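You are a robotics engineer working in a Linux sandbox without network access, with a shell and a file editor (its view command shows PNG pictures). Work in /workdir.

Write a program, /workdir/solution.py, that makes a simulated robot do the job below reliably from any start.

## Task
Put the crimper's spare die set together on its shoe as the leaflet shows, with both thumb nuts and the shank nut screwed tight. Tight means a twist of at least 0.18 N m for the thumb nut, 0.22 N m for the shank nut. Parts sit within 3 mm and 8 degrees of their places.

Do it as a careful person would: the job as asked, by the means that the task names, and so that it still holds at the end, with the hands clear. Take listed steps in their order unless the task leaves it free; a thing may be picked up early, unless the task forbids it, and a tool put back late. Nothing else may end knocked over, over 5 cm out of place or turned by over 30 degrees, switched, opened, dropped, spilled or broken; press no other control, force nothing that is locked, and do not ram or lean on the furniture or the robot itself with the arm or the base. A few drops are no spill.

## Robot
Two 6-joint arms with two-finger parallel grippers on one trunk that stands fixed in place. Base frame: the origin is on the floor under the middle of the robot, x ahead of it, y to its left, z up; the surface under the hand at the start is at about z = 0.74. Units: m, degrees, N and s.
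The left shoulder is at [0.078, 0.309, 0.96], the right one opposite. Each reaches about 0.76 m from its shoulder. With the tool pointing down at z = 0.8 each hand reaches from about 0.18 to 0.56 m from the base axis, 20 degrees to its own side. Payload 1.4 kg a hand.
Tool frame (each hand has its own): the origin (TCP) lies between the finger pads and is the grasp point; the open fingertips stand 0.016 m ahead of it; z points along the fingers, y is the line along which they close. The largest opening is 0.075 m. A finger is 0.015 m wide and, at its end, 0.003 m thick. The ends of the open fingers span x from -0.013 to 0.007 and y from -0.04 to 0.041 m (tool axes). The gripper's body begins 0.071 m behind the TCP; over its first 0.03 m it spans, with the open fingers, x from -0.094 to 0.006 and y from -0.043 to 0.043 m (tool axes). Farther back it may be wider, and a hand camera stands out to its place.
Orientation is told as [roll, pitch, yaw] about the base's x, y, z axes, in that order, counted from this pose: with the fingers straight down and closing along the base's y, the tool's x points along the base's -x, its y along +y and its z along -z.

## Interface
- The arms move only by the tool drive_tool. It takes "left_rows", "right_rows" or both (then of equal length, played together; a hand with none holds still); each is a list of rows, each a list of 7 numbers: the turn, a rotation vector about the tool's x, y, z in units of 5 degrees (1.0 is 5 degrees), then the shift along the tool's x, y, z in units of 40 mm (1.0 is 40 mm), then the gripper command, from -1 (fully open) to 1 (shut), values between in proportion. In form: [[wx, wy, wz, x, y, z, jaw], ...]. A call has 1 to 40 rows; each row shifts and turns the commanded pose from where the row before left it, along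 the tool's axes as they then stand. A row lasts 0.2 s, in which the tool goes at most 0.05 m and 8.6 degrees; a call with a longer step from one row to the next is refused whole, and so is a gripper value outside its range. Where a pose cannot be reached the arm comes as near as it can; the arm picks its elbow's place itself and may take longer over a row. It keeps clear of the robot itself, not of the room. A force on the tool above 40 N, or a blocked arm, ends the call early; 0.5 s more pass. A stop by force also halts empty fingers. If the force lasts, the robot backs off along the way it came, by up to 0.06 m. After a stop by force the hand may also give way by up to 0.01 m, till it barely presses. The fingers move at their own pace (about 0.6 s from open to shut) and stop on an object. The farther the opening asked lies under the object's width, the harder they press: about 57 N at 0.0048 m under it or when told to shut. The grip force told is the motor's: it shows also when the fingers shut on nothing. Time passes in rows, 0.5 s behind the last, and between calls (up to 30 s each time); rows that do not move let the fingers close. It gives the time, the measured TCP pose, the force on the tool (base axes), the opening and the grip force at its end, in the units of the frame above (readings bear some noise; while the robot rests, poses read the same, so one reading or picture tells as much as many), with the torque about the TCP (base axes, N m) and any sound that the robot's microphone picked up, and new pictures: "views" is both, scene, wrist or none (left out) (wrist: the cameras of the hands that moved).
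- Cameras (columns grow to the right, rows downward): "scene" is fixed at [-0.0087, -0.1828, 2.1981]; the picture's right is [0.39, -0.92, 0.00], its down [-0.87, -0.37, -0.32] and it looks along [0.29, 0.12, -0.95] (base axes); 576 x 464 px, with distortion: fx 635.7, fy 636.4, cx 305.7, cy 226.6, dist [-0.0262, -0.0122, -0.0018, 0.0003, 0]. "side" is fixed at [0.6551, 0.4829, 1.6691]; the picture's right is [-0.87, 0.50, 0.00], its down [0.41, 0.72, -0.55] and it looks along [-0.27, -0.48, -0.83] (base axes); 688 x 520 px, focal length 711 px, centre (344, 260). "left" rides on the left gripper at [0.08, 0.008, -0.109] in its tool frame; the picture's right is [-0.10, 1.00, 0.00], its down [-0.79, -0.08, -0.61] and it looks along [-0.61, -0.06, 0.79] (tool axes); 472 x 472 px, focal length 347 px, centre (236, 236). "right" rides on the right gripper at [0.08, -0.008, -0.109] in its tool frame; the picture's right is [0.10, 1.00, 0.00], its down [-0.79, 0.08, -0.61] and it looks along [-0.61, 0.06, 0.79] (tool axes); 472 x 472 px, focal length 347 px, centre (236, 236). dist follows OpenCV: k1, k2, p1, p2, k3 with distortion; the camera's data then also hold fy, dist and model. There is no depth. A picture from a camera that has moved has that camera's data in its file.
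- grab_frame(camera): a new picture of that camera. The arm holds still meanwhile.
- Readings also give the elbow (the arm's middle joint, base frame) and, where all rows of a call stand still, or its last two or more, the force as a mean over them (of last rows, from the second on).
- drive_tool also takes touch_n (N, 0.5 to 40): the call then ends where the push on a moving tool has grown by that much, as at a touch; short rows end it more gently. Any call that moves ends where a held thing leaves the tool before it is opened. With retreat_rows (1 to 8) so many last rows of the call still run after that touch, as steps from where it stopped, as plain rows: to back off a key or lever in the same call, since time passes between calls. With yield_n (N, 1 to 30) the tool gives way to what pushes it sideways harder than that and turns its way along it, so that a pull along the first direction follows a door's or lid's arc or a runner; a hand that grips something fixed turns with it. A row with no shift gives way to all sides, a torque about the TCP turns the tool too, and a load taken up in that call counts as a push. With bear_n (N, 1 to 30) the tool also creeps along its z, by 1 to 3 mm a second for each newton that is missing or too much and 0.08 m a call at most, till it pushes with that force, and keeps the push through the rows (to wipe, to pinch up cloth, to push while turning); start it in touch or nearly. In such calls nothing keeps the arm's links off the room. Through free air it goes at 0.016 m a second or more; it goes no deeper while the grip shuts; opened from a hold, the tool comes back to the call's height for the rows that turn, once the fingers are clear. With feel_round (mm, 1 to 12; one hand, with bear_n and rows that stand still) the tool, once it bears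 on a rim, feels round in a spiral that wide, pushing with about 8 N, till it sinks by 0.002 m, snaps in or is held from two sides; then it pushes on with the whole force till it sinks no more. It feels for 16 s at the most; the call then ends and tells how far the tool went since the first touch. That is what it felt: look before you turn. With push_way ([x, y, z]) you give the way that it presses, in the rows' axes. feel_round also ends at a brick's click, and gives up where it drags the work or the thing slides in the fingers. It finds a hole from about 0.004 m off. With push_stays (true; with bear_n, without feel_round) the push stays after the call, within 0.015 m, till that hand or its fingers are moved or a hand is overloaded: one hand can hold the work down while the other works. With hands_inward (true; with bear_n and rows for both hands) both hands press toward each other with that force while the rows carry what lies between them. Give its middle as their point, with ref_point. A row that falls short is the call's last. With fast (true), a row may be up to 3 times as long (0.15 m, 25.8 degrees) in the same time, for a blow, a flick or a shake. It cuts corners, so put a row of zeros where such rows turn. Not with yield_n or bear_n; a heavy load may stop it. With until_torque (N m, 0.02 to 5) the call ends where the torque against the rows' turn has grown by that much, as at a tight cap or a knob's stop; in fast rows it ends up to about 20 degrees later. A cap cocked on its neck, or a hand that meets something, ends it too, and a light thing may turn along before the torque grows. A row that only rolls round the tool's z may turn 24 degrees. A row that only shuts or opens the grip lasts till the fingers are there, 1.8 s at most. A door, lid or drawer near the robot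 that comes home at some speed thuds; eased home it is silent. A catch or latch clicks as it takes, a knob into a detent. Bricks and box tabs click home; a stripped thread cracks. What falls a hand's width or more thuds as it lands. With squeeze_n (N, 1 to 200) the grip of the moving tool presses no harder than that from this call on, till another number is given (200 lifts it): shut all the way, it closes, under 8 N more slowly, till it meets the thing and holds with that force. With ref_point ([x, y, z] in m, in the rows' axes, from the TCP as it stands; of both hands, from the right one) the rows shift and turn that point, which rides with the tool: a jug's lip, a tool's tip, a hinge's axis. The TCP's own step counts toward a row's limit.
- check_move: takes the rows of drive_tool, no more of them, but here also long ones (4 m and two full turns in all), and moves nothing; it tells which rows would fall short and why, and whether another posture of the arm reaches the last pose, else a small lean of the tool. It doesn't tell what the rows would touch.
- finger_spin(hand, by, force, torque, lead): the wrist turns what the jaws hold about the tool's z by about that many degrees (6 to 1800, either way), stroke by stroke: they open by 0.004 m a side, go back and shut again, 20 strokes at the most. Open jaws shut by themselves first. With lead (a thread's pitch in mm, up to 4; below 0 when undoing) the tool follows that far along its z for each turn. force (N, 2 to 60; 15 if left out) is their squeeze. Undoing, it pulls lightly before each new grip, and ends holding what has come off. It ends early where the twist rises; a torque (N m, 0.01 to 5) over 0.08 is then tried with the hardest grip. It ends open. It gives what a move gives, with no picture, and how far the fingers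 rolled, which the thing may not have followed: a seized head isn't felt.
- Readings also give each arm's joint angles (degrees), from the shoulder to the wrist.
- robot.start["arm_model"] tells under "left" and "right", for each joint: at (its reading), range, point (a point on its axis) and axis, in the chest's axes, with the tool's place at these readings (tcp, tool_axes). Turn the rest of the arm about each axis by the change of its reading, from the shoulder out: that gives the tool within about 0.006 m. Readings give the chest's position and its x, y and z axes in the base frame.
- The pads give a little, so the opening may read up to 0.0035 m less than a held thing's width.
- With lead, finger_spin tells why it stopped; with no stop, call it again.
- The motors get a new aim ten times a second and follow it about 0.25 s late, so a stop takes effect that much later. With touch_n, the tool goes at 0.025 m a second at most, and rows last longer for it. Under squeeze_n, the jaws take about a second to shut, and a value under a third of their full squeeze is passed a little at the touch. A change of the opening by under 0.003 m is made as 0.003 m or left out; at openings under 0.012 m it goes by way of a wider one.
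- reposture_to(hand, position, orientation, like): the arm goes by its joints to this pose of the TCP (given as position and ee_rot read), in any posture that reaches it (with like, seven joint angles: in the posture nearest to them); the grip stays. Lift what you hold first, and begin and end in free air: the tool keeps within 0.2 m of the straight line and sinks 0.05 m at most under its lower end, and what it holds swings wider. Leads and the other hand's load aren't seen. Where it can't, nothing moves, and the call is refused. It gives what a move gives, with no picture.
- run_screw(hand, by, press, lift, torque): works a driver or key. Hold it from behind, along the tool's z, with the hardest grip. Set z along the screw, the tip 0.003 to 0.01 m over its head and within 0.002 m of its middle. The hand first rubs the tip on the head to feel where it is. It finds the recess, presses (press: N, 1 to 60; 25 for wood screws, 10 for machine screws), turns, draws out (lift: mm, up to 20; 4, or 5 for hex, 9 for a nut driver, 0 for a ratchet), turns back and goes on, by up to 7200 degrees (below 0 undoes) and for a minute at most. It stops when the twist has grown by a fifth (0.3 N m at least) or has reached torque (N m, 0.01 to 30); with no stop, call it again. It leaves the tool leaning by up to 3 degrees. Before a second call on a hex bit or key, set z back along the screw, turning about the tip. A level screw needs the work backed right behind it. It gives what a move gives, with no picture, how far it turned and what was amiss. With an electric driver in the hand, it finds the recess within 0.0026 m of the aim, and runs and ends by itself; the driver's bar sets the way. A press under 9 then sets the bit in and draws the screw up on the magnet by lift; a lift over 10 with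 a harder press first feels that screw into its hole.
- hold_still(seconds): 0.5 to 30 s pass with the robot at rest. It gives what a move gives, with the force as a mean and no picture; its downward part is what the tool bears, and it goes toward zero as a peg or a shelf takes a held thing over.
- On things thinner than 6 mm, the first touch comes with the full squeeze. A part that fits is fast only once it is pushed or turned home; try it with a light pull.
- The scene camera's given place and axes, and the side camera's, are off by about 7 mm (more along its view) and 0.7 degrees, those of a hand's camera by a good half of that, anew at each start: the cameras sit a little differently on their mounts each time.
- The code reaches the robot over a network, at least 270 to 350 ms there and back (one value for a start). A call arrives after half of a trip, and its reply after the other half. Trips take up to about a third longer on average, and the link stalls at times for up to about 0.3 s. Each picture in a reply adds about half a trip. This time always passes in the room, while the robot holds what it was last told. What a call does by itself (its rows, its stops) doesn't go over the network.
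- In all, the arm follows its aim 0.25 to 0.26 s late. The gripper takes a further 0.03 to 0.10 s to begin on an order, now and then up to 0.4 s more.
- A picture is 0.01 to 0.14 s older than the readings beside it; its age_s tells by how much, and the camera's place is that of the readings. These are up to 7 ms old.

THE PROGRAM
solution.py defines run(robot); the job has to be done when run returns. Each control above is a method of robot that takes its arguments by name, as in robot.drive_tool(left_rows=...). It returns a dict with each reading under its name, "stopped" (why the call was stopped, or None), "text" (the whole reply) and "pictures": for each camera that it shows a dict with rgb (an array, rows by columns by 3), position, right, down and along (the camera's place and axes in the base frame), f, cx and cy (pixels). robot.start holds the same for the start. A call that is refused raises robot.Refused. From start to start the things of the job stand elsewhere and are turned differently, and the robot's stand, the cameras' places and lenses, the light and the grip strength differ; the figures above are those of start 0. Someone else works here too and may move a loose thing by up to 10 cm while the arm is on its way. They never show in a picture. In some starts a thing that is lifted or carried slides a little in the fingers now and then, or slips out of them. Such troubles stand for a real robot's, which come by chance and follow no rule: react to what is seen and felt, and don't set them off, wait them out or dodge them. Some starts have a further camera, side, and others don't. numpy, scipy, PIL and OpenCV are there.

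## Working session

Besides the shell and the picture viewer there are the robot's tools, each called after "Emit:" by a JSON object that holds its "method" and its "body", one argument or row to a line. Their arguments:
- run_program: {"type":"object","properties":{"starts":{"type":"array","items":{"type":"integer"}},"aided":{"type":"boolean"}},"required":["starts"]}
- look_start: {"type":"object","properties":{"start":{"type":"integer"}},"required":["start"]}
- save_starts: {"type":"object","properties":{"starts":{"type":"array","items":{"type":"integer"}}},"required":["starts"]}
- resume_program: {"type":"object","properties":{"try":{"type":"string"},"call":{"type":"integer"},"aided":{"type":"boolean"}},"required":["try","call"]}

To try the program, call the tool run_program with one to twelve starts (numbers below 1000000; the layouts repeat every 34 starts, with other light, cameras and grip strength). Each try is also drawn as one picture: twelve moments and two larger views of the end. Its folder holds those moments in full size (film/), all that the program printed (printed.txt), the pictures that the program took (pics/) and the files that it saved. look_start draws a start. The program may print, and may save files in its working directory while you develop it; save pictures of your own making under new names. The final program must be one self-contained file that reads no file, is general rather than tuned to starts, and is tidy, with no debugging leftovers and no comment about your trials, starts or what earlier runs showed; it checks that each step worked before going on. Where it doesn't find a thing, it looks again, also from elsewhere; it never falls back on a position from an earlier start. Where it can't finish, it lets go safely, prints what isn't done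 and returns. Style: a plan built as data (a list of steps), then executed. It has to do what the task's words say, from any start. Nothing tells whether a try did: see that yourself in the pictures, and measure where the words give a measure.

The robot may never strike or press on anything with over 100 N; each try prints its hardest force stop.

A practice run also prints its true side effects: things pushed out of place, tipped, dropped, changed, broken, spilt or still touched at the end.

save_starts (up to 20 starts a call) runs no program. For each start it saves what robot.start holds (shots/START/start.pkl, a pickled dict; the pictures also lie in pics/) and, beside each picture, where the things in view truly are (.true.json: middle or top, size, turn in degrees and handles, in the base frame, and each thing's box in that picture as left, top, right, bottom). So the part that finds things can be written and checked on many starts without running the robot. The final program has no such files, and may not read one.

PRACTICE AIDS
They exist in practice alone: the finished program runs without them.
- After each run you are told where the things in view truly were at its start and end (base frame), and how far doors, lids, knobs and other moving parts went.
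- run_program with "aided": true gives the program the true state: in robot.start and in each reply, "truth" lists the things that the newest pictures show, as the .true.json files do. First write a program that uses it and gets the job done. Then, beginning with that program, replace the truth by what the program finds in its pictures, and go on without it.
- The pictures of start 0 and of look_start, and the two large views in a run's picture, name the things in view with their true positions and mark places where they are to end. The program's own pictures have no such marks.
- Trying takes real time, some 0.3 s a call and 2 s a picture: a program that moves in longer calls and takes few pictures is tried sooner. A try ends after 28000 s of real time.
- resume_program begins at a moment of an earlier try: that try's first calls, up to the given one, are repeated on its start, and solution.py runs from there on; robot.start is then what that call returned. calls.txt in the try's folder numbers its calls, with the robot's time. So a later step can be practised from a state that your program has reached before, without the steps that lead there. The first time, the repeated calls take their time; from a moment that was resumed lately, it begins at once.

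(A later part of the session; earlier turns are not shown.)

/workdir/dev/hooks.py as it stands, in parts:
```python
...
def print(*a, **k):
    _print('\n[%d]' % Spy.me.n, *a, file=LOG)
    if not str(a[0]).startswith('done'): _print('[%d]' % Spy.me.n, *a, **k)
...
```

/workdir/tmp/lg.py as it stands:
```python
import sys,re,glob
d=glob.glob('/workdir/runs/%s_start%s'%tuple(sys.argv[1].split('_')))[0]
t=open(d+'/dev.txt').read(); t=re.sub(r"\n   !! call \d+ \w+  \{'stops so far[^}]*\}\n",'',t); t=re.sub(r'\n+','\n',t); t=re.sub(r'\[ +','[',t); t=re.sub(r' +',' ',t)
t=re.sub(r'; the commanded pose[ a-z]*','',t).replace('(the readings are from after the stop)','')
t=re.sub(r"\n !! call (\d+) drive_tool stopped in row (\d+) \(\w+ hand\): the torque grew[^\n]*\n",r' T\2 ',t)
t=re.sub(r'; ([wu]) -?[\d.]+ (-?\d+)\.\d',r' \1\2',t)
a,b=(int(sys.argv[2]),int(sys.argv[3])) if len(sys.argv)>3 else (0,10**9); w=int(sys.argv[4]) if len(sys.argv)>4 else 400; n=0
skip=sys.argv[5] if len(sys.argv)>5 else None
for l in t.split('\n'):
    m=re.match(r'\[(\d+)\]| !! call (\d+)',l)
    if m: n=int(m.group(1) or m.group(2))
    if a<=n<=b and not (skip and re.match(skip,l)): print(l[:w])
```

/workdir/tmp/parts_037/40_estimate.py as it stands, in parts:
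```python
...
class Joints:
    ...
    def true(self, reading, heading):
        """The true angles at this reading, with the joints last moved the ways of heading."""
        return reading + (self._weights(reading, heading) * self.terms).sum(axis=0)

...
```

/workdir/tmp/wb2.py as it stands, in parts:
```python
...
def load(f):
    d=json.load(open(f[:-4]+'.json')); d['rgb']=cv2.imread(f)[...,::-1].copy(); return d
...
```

View /workdir/tmp/m.png

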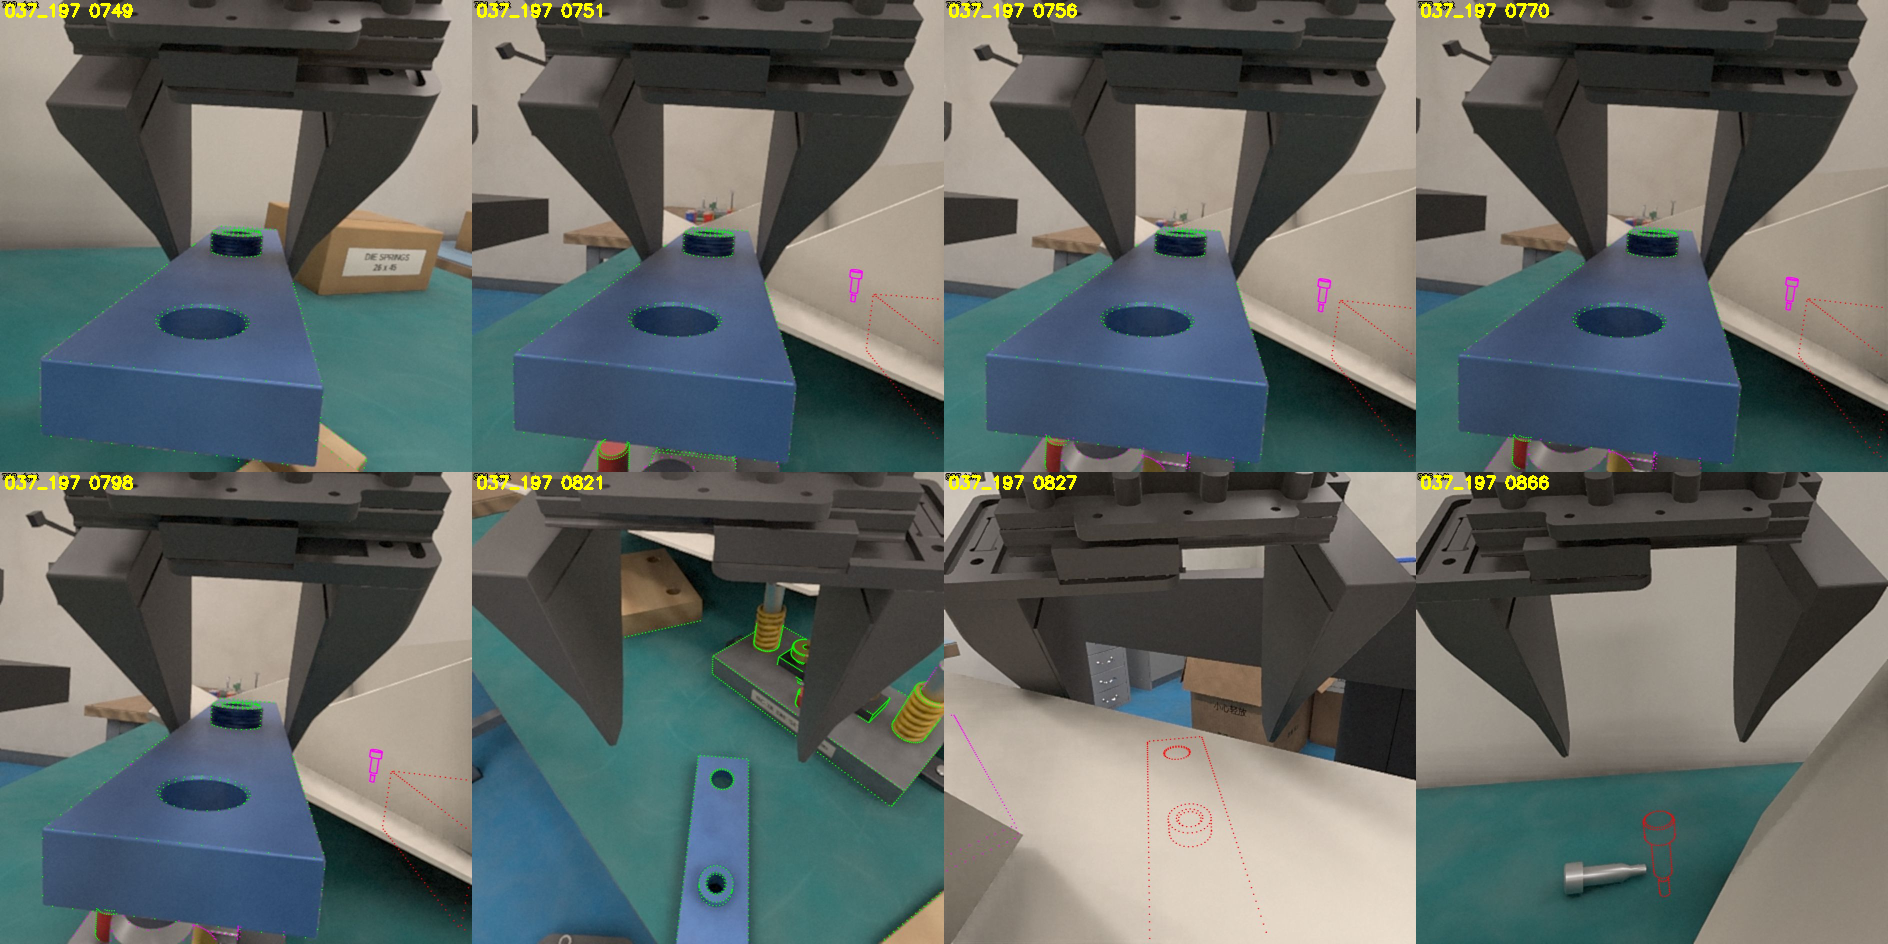

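View /workdir/runs/037_start197/film.png

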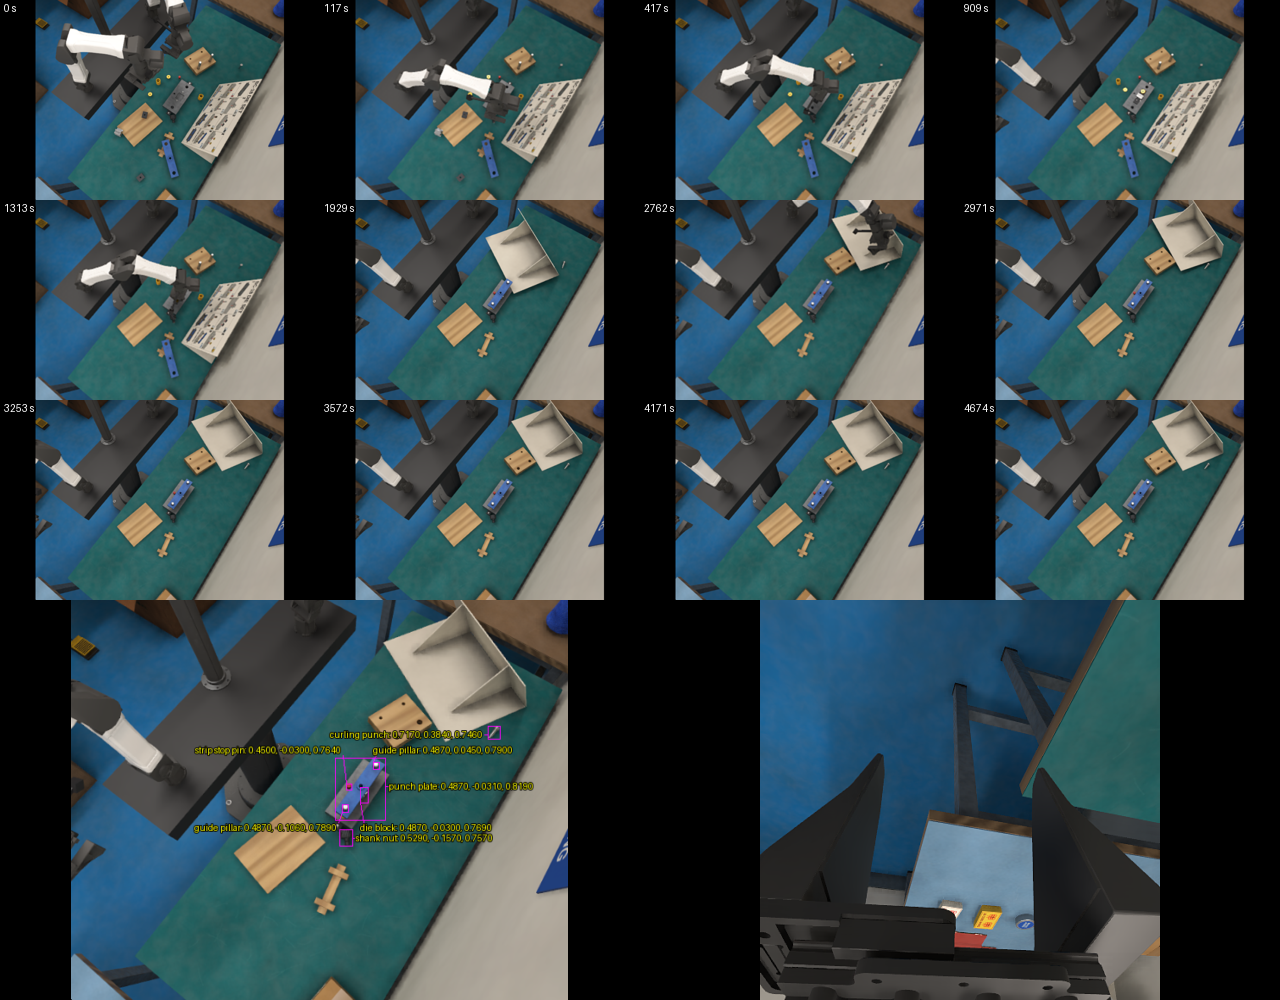

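```bash
cd /workdir && python tmp/lg.py 037_197 0 60 200 | head -30; grep -c "FOUND leaflet" runs/03[67]_start*/dev.txt | tr '\n' ' '; echo; grep -h -o "\(FOUND\|weak \) *leaflet [^t]*t [^t]*" runs/03[67]_start*/dev.txt; ls runs/037_start197/film; ls runs/037_start197/ov_00[0-2]*
```

```text
[5] FOUND shoe 0.74/0.75 at [0.487, -0.053, 0.762] tilt 0 
[5] FOUND board 0.89/0.89 at [0.398, -0.309, 0.744] tilt 0 
[5] FOUND holder 0.85/0.85 at [0.462, 0.221, 0.754] tilt 0 
[5] FOUND carton 0.63/0.68 at [0.694, -0.195, 0.77] tilt 0 
[5] FOUND punch plate 0.85/0.86 at [0.641, -0.361, 0.764] tilt 4 
[5] FOUND rest 0.77/0.77 at [0.582, -0.314, 0.747] tilt 0 
[30] FOUND clamp 0.71/0.71 at [0.57, -0.503, 0.746] tilt 0 
[32] FOUND die block 0.76/0.76 at [0.33, -0.389, 0.755] tilt 15 
[34] weak shank nut 0.55/0.55 at [0.531, -0.153, 0.756] tilt 95 
[34] FOUND clamp 0.83/0.83 at [0.386, -0.227, 0.752] tilt 1 
[38] FORGOT carton; 
[40] FOUND shank nut 0.61/0.61 at [0.531, -0.152, 0.756] tilt 95 
[42] FOUND thumb nut 0.64/0.64 at [0.335, -0.109, 0.747] tilt 0 
[46] FOUND spring 0.76/0.77 at [0.331, -0.019, 0.761] tilt 0 
[46] FOUND thumb nut 0.68/0.68 at [0.358, 0.046, 0.747] tilt 0 
[46] FOUND stop pin 0.69/0.69 at [0.415, 0.08, 0.754] tilt 0 
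[51] FOUND carton 0.55/0.55 at [0.689, 0.119, 0.77] tilt 0 
[51] FOUND pillar 0.76/0.76 at [0.476, 0.193, 0.795] tilt 0 
[53] FOUND pillar 0.72/0.72 at [0.507, 0.277, 0.794] tilt 0 
[57] FOUND punch 0.74/0.74 at [0.679, 0.357, 0.763] tilt 0 
runs/036_start170/dev.txt:1 runs/036_start174/dev.txt:1 runs/036_start176/dev.txt:1 runs/036_start177/dev.txt:1 runs/036_start180/dev.txt:1 runs/036_start181/dev.txt:1 runs/036_start183/dev.txt:1 runs/036_start185/dev.txt:1 runs/036_start186/dev.txt:1 runs/036_start188/dev.txt:1 runs/036_start190/dev.txt:1 runs/036_start192/dev.txt:1 runs/037_start193/dev.txt:0 runs/037_start194/dev.txt:1 runs/037_start197/dev.txt:0 runs/037_start198/dev.txt:1 runs/037_start199/dev.txt:1 runs/037_start201/dev.txt:1 runs/037_start203/dev.txt:1 runs/037_start205/dev.txt:1 runs/037_start206/dev.txt:1 runs/037_start207/dev.txt:1 runs/037_start209/dev.txt:1 runs/037_start212/dev.txt:1 
FOUND leaflet 0.74/0.79 at [0.698, -0.061, 0.873] 
FOUND leaflet 0.67/0.70 at [0.762, -0.021, 0.872] 
FOUND leaflet 0.47/0.52 at [0.78, 0.08, 0.873] 
FOUND leaflet 0.53/0.53 at [0.639, 0.078, 0.873] 
FOUND leaflet 0.71/0.76 at [0.721, -0.022, 0.873] 
FOUND leaflet 0.73/0.76 at [0.792, 0.071, 0.873] 
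FOUND leaflet 0.70/0.75 at [0.737, -0.016, 0.873] 
FOUND leaflet 0.64/0.68 at [0.844, 0.057, 0.873] 
FOUND leaflet 0.59/0.64 at [0.739, -0.02, 0.873] 
FOUND leaflet 0.61/0.66 at [0.675, 0.049, 0.873] 
FOUND leaflet 0.69/0.74 at [0.783, -0.032, 0.873] 
FOUND leaflet 0.89/0.93 at [0.784, 0.007, 0.873] 
FOUND leaflet 0.66/0.68 at [0.739, -0.044, 0.873] 
FOUND leaflet 0.80/0.85 at [0.671, 0.073, 0.872] 
FOUND leaflet 0.48/0.50 at [0.67, 0.01, 0.873] 
FOUND leaflet 0.74/0.78 at [0.707, 0.035, 0.872] 
FOUND leaflet 0.65/0.70 at [0.779, -0.044, 0.873] 
FOUND leaflet 0.60/0.65 at [0.701, 0.083, 0.873] 
FOUND leaflet 0.79/0.84 at [0.835, -0.021, 0.872] 
FOUND leaflet 0.75/0.79 at [0.777, -0.01, 0.873] 
FOUND leaflet 0.68/0.69 at [0.78, 0.174, 0.872] 
FOUND leaflet 0.66/0.71 at [0.673, -0.073, 0.873] 
00_0s.png
01_117s.png
02_417s.png
03_909s.png
04_1313s.png
05_1929s.png
06_2762s.png
07_2971s.png
08_3253s.png
09_3572s.png
10_4171s.png
11_4674s.png
runs/037_start197/ov_0005.jpg
runs/037_start197/ov_0017.jpg
runs/037_start197/ov_0019.jpg
runs/037_start197/ov_0022.jpg
runs/037_start197/ov_0024.jpg
runs/037_start197/ov_0028.jpg
```

```bash
cd /workdir && ls runs/037_start197/pics | head -20 | tr '\n' ' '; python - <<'E'
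import cv2,numpy as np,glob
fs=[f for f in sorted(glob.glob('runs/037_start197/pics/0[01]*.png')) if not '000_' in f][:6]; print(fs)
ims=[cv2.resize(cv2.imread(f),(576,464)) for f in fs]
cv2.imwrite('tmp/m.png',np.vstack([np.hstack(ims[:3]),np.hstack(ims[3:])]))
E
```

```text
000_left.json 000_left.png 000_right.json 000_right.png 000_scene.json 000_scene.png 000_side.json 000_side.png 007_scene.json 007_scene.png 010_left.json 010_left.png 012_left.json 012_left.png 016_right.json 016_right.png 019_right.json 019_right.png 023_left.json 023_left.png ['runs/037_start197/pics/007_scene.png', 'runs/037_start197/pics/010_left.png', 'runs/037_start197/pics/012_left.png', 'runs/037_start197/pics/016_right.png', 'runs/037_start197/pics/019_right.png']Traceback (most recent call last):
  File "<stdin>", line 4, in <module>
    return _nx.concatenate(arrs, 0, dtype=dtype, casting=casting)
           ~~~~~~~~~~~~~~~^^^^^^^^^^^^^^^^^^^^^^^^^^^^^^^^^^^^^^^
ValueError: all the input array dimensions except for the concatenation axis must match exactly, but along dimension 1, the array at index 0 has size 1728 and the array at index 1 has size 1152
```

View /workdir/tmp/m.png

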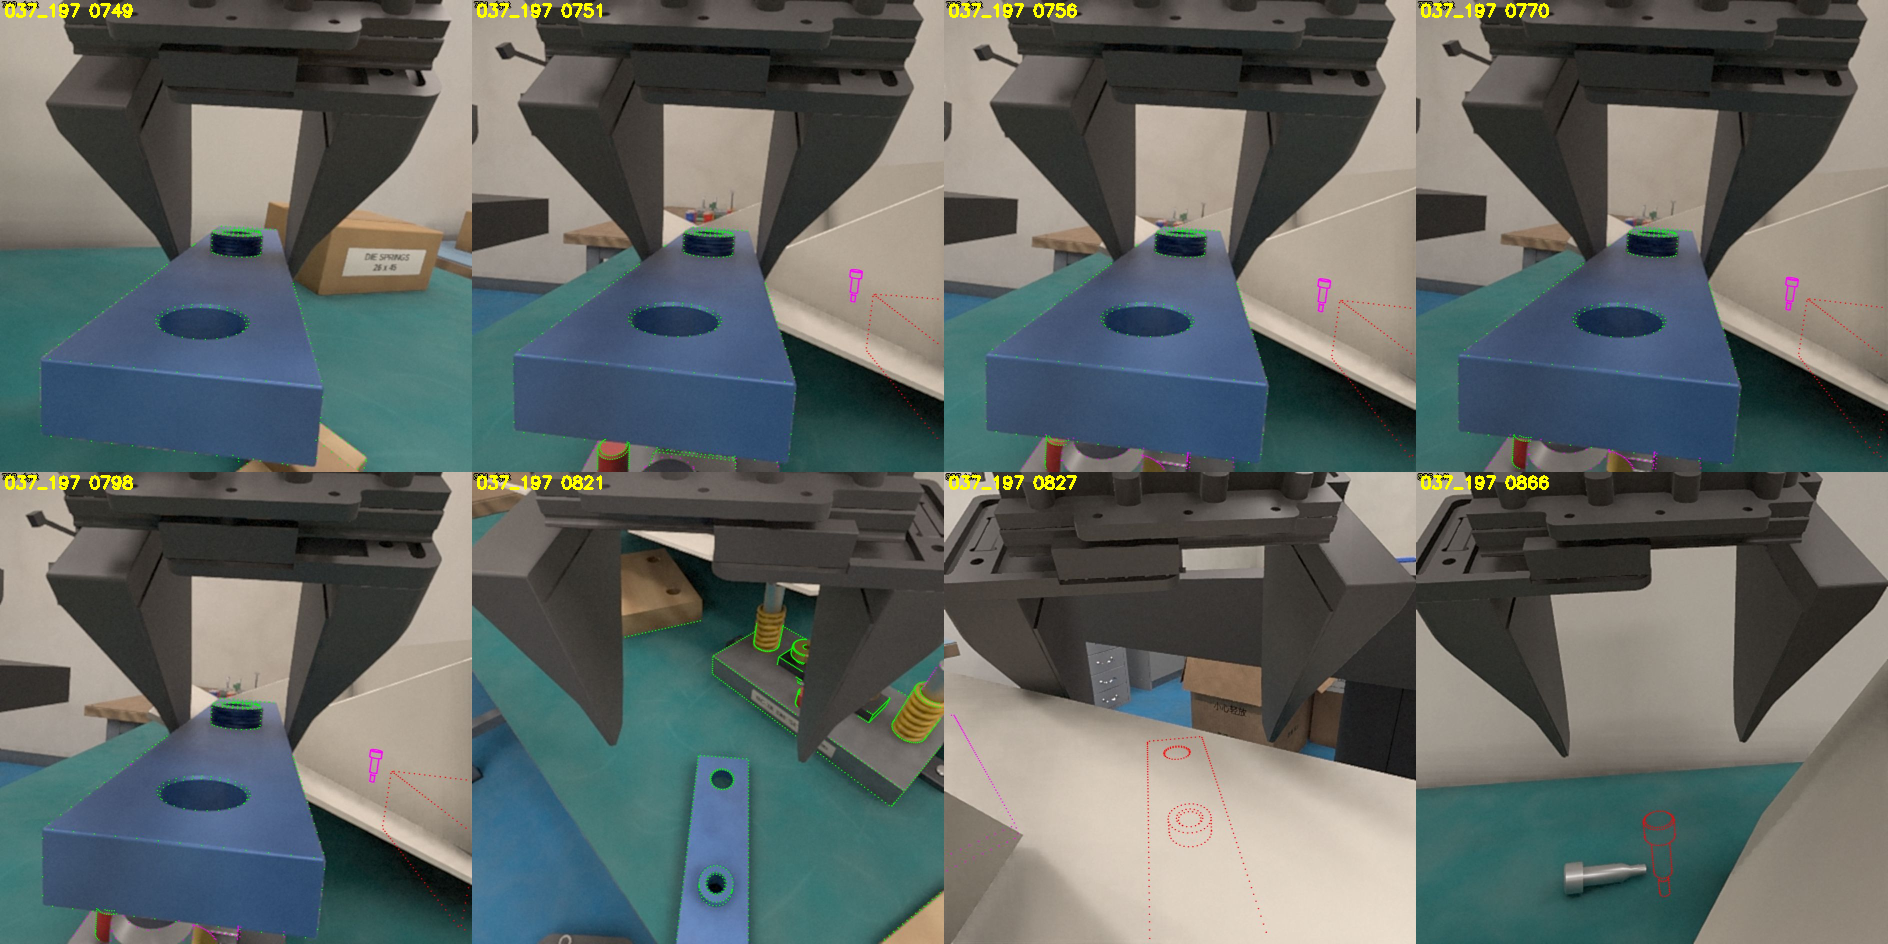

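```bash
cd /workdir && python - <<'E'
import cv2,numpy as np,glob
fs=[f for f in sorted(glob.glob('runs/037_start197/pics/0[012]*.png')) if not '000_' in f][:6]; print(fs)
ims=[cv2.resize(cv2.imread(f),(576,464)) for f in fs]
cv2.imwrite('tmp/m.png',np.vstack([np.hstack(ims[:3]),np.hstack(ims[3:])]))
E
cat tmp/d11.py | head -40
```

```text
['runs/037_start197/pics/007_scene.png', 'runs/037_start197/pics/010_left.png', 'runs/037_start197/pics/012_left.png', 'runs/037_start197/pics/016_right.png', 'runs/037_start197/pics/019_right.png', 'runs/037_start197/pics/023_left.png']
import os; os.environ['OMP_NUM_THREADS']=os.environ['OPENBLAS_NUM_THREADS']='1'
import sys; sys.path.insert(0,'/workdir/src')
from harness import *
cv2.setNumThreads(1)
from multiprocessing import Pool
def job(a):
    run,i,n=a
    if run: s=runs.load('%s_%d'%(run,i))[n]; p=runs.picture(s)
    else: p=Picture(start(i)['pictures']['scene'])
    w=world(i)
    if run: w.filter.attach(w.scene,None,axes_pose(json.load(open(s['file'][:-4]+'.json'))),spread(9,.7))
    f=Finder(w,p,w.scene); log=[]; core.dev_find=lambda fi,find,thing,trust: log.append((find.kind.name,find.trust,apply(fi.camera.pose@find.match.T,find.kind.middle),bool(thing)))
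    t=time.time(); f.discover([SHOE],.55)
    if w.shoe.known:
        for kinds in([LEAFLET],[HOLDER,BOARD,CARTON],[PLATE],[REST]): f.discover(kinds,.5)
    tr=truth(i); out=[]
    for name,trust,mid,th in log:
        ts=[x for x in tr if x['name']==name]; ok=not ts or length((mid-ts[0]['centre'])[:2])<.04
        if trust>.42 or ok and ts and name not in('leaflet',): out.append('%s%s %.2f'%('' if ok else '!!',name.split()[-1][:4],trust))
    return '%s %d %.0fs '%(run,i,time.time()-t)+' '.join(dict.fromkeys(out))+' MISSING '+','.join(t.kind.name for t in w.things[:7] if not t.known)
if __name__=='__main__':
    jobs=[('019',i,5) for i in RUNS19]
    with Pool(2) as P:
        for r in P.map(job,jobs,1): print(r)
```

View /workdir/tmp/m.png

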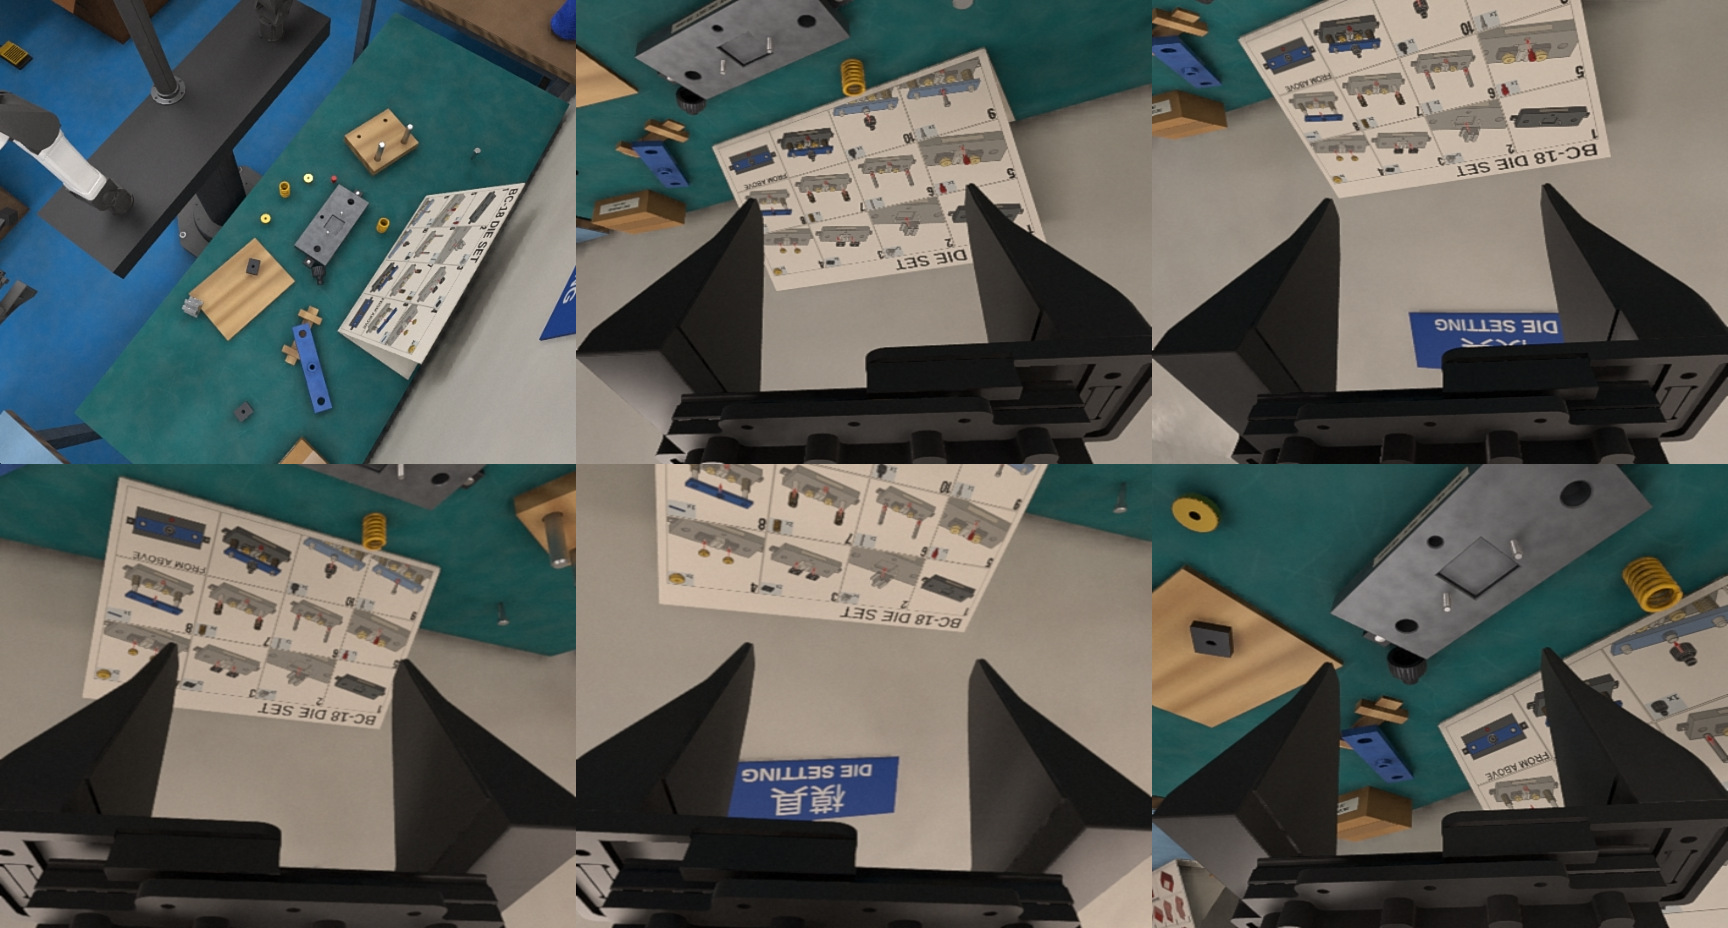

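```bash
cd /workdir && cat src/harness.py; python - <<'E'
import json,glob
for s in range(34):
    th={}
    for f in glob.glob('shots/%d/pics/*.true.json'%s):
        for t in json.load(open(f))['things']: th[t['name']]=t
    if s==0: print(list(th))
    for n,t in th.items():
        if 'leaf' in n or 'shoe' in n or 'card' in n or 'carton' in n: print(s,n,t['centre'],t['size'],t['yaw'],end=' | ')
    print()
E
```

```text
import sys, pickle, json, glob, time
sys.path.insert(0,'/workdir/src')
import core, runs, show
from core import *
core.dev=core.dev_find=lambda *a,**k:None
NAMES={'die block':'die block','die clamp':'clamp','guide pillar':'pillar','die spring':'spring','strip stop pin':'stop pin','punch plate':'punch plate','curling punch':'punch','thumb nut':'thumb nut','shank nut':'shank nut','pin holder':'holder','die parts board':'board','plate rest':'rest','box of die springs':'carton','leaflet':'leaflet'}
class R: pass
_starts={}
def start(i):
    i%=34
    if i not in _starts: _starts[i]=pickle.load(open(f'/workdir/shots/{i}/start.pkl','rb'))
    return _starts[i]
def truth(i):
    out=[]
    for f in sorted(glob.glob(f'/workdir/shots/{i%34}/pics/*.true.json')):
        for t in json.load(open(f))['things']:
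            if t['name'] in NAMES and not any(o['name']==NAMES[t['name']] and length(np.subtract(o['centre'],t['centre']))<0.003 for o in out):
                out.append(dict(t,name=NAMES[t['name']]))
    return out
def world(i,s=None,keep=lambda name:True):
    r=R(); r.start=start(i); w=World(r)
    if s is None: return w
    for t,(name,known,T,sup) in zip(w.things,s['things']):
        if known and keep(name): w.put(t,T,spread(.3,.1))
    w.filter.attach(w.scene,None,s['camera'],spread(.3,.05))
    return w
RUNS19=[1,4,5,6,8,13,21,22,27,29,31,33]
KINDS={k.name:k for k in FIXTURES+PARTS}
_al={}
def aligned(i,run='019'):
    """truth moved into the run's own frame (rigid fit on board, holder)"""
    if (i,run) not in _al:
        S=runs.load('%s_%d'%(run,i)); s=S[max(S)]; tr=truth(i); A=[];B=[]
        for name,known,T,sup in s['things']:
            ts=[t for t in tr if t['name']==name]
            if known and ts and name in('board','holder','rest'): A.append(ts[0]['centre'][:2]); B.append(T[:2,3])
        A,B=np.array(A),np.array(B); a,b=A-A.mean(0),B-B.mean(0)
        th=np.arctan2((a[:,0]*b[:,1]-a[:,1]*b[:,0]).sum(),(a*b).sum()+1e-9); Rm=rotation(Z*th)[:2,:2]
        _al[i,run]=[dict(t,centre=[*(Rm@(t['centre'][:2]-A.mean(0))+B.mean(0)),t['centre'][2]]) for t in tr]
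    return _al[i,run]
_W={}
def layout(i):
    """the world of a layout as a survey found it (tmp/worlds.pkl)"""
    if not _W: _W.update(pickle.load(open('/workdir/tmp/worlds.pkl','rb')))
    r=R(); r.start=start(i); f=Fitter(r); w=f.world; f.margin=20
    for t,(name,known,T) in zip(w.things,_W[i%34]):
        if known: w.put(t,T,spread(.3,.1))
    return f,w
['die block', 'die clamp', 'guide pillar', 'die spring', 'strip stop pin', 'punch plate', 'curling punch', 'thumb nut', 'shank nut', 'die parts board', 'pin holder', 'plate rest']

1 leaflet [0.672, 0.098, 0.873] [0.42, 0.193, 0.265] -88.0 | 





7 leaflet [0.625, 0.065, 0.873] [0.42, 0.193, 0.265] -88.0 | 
```

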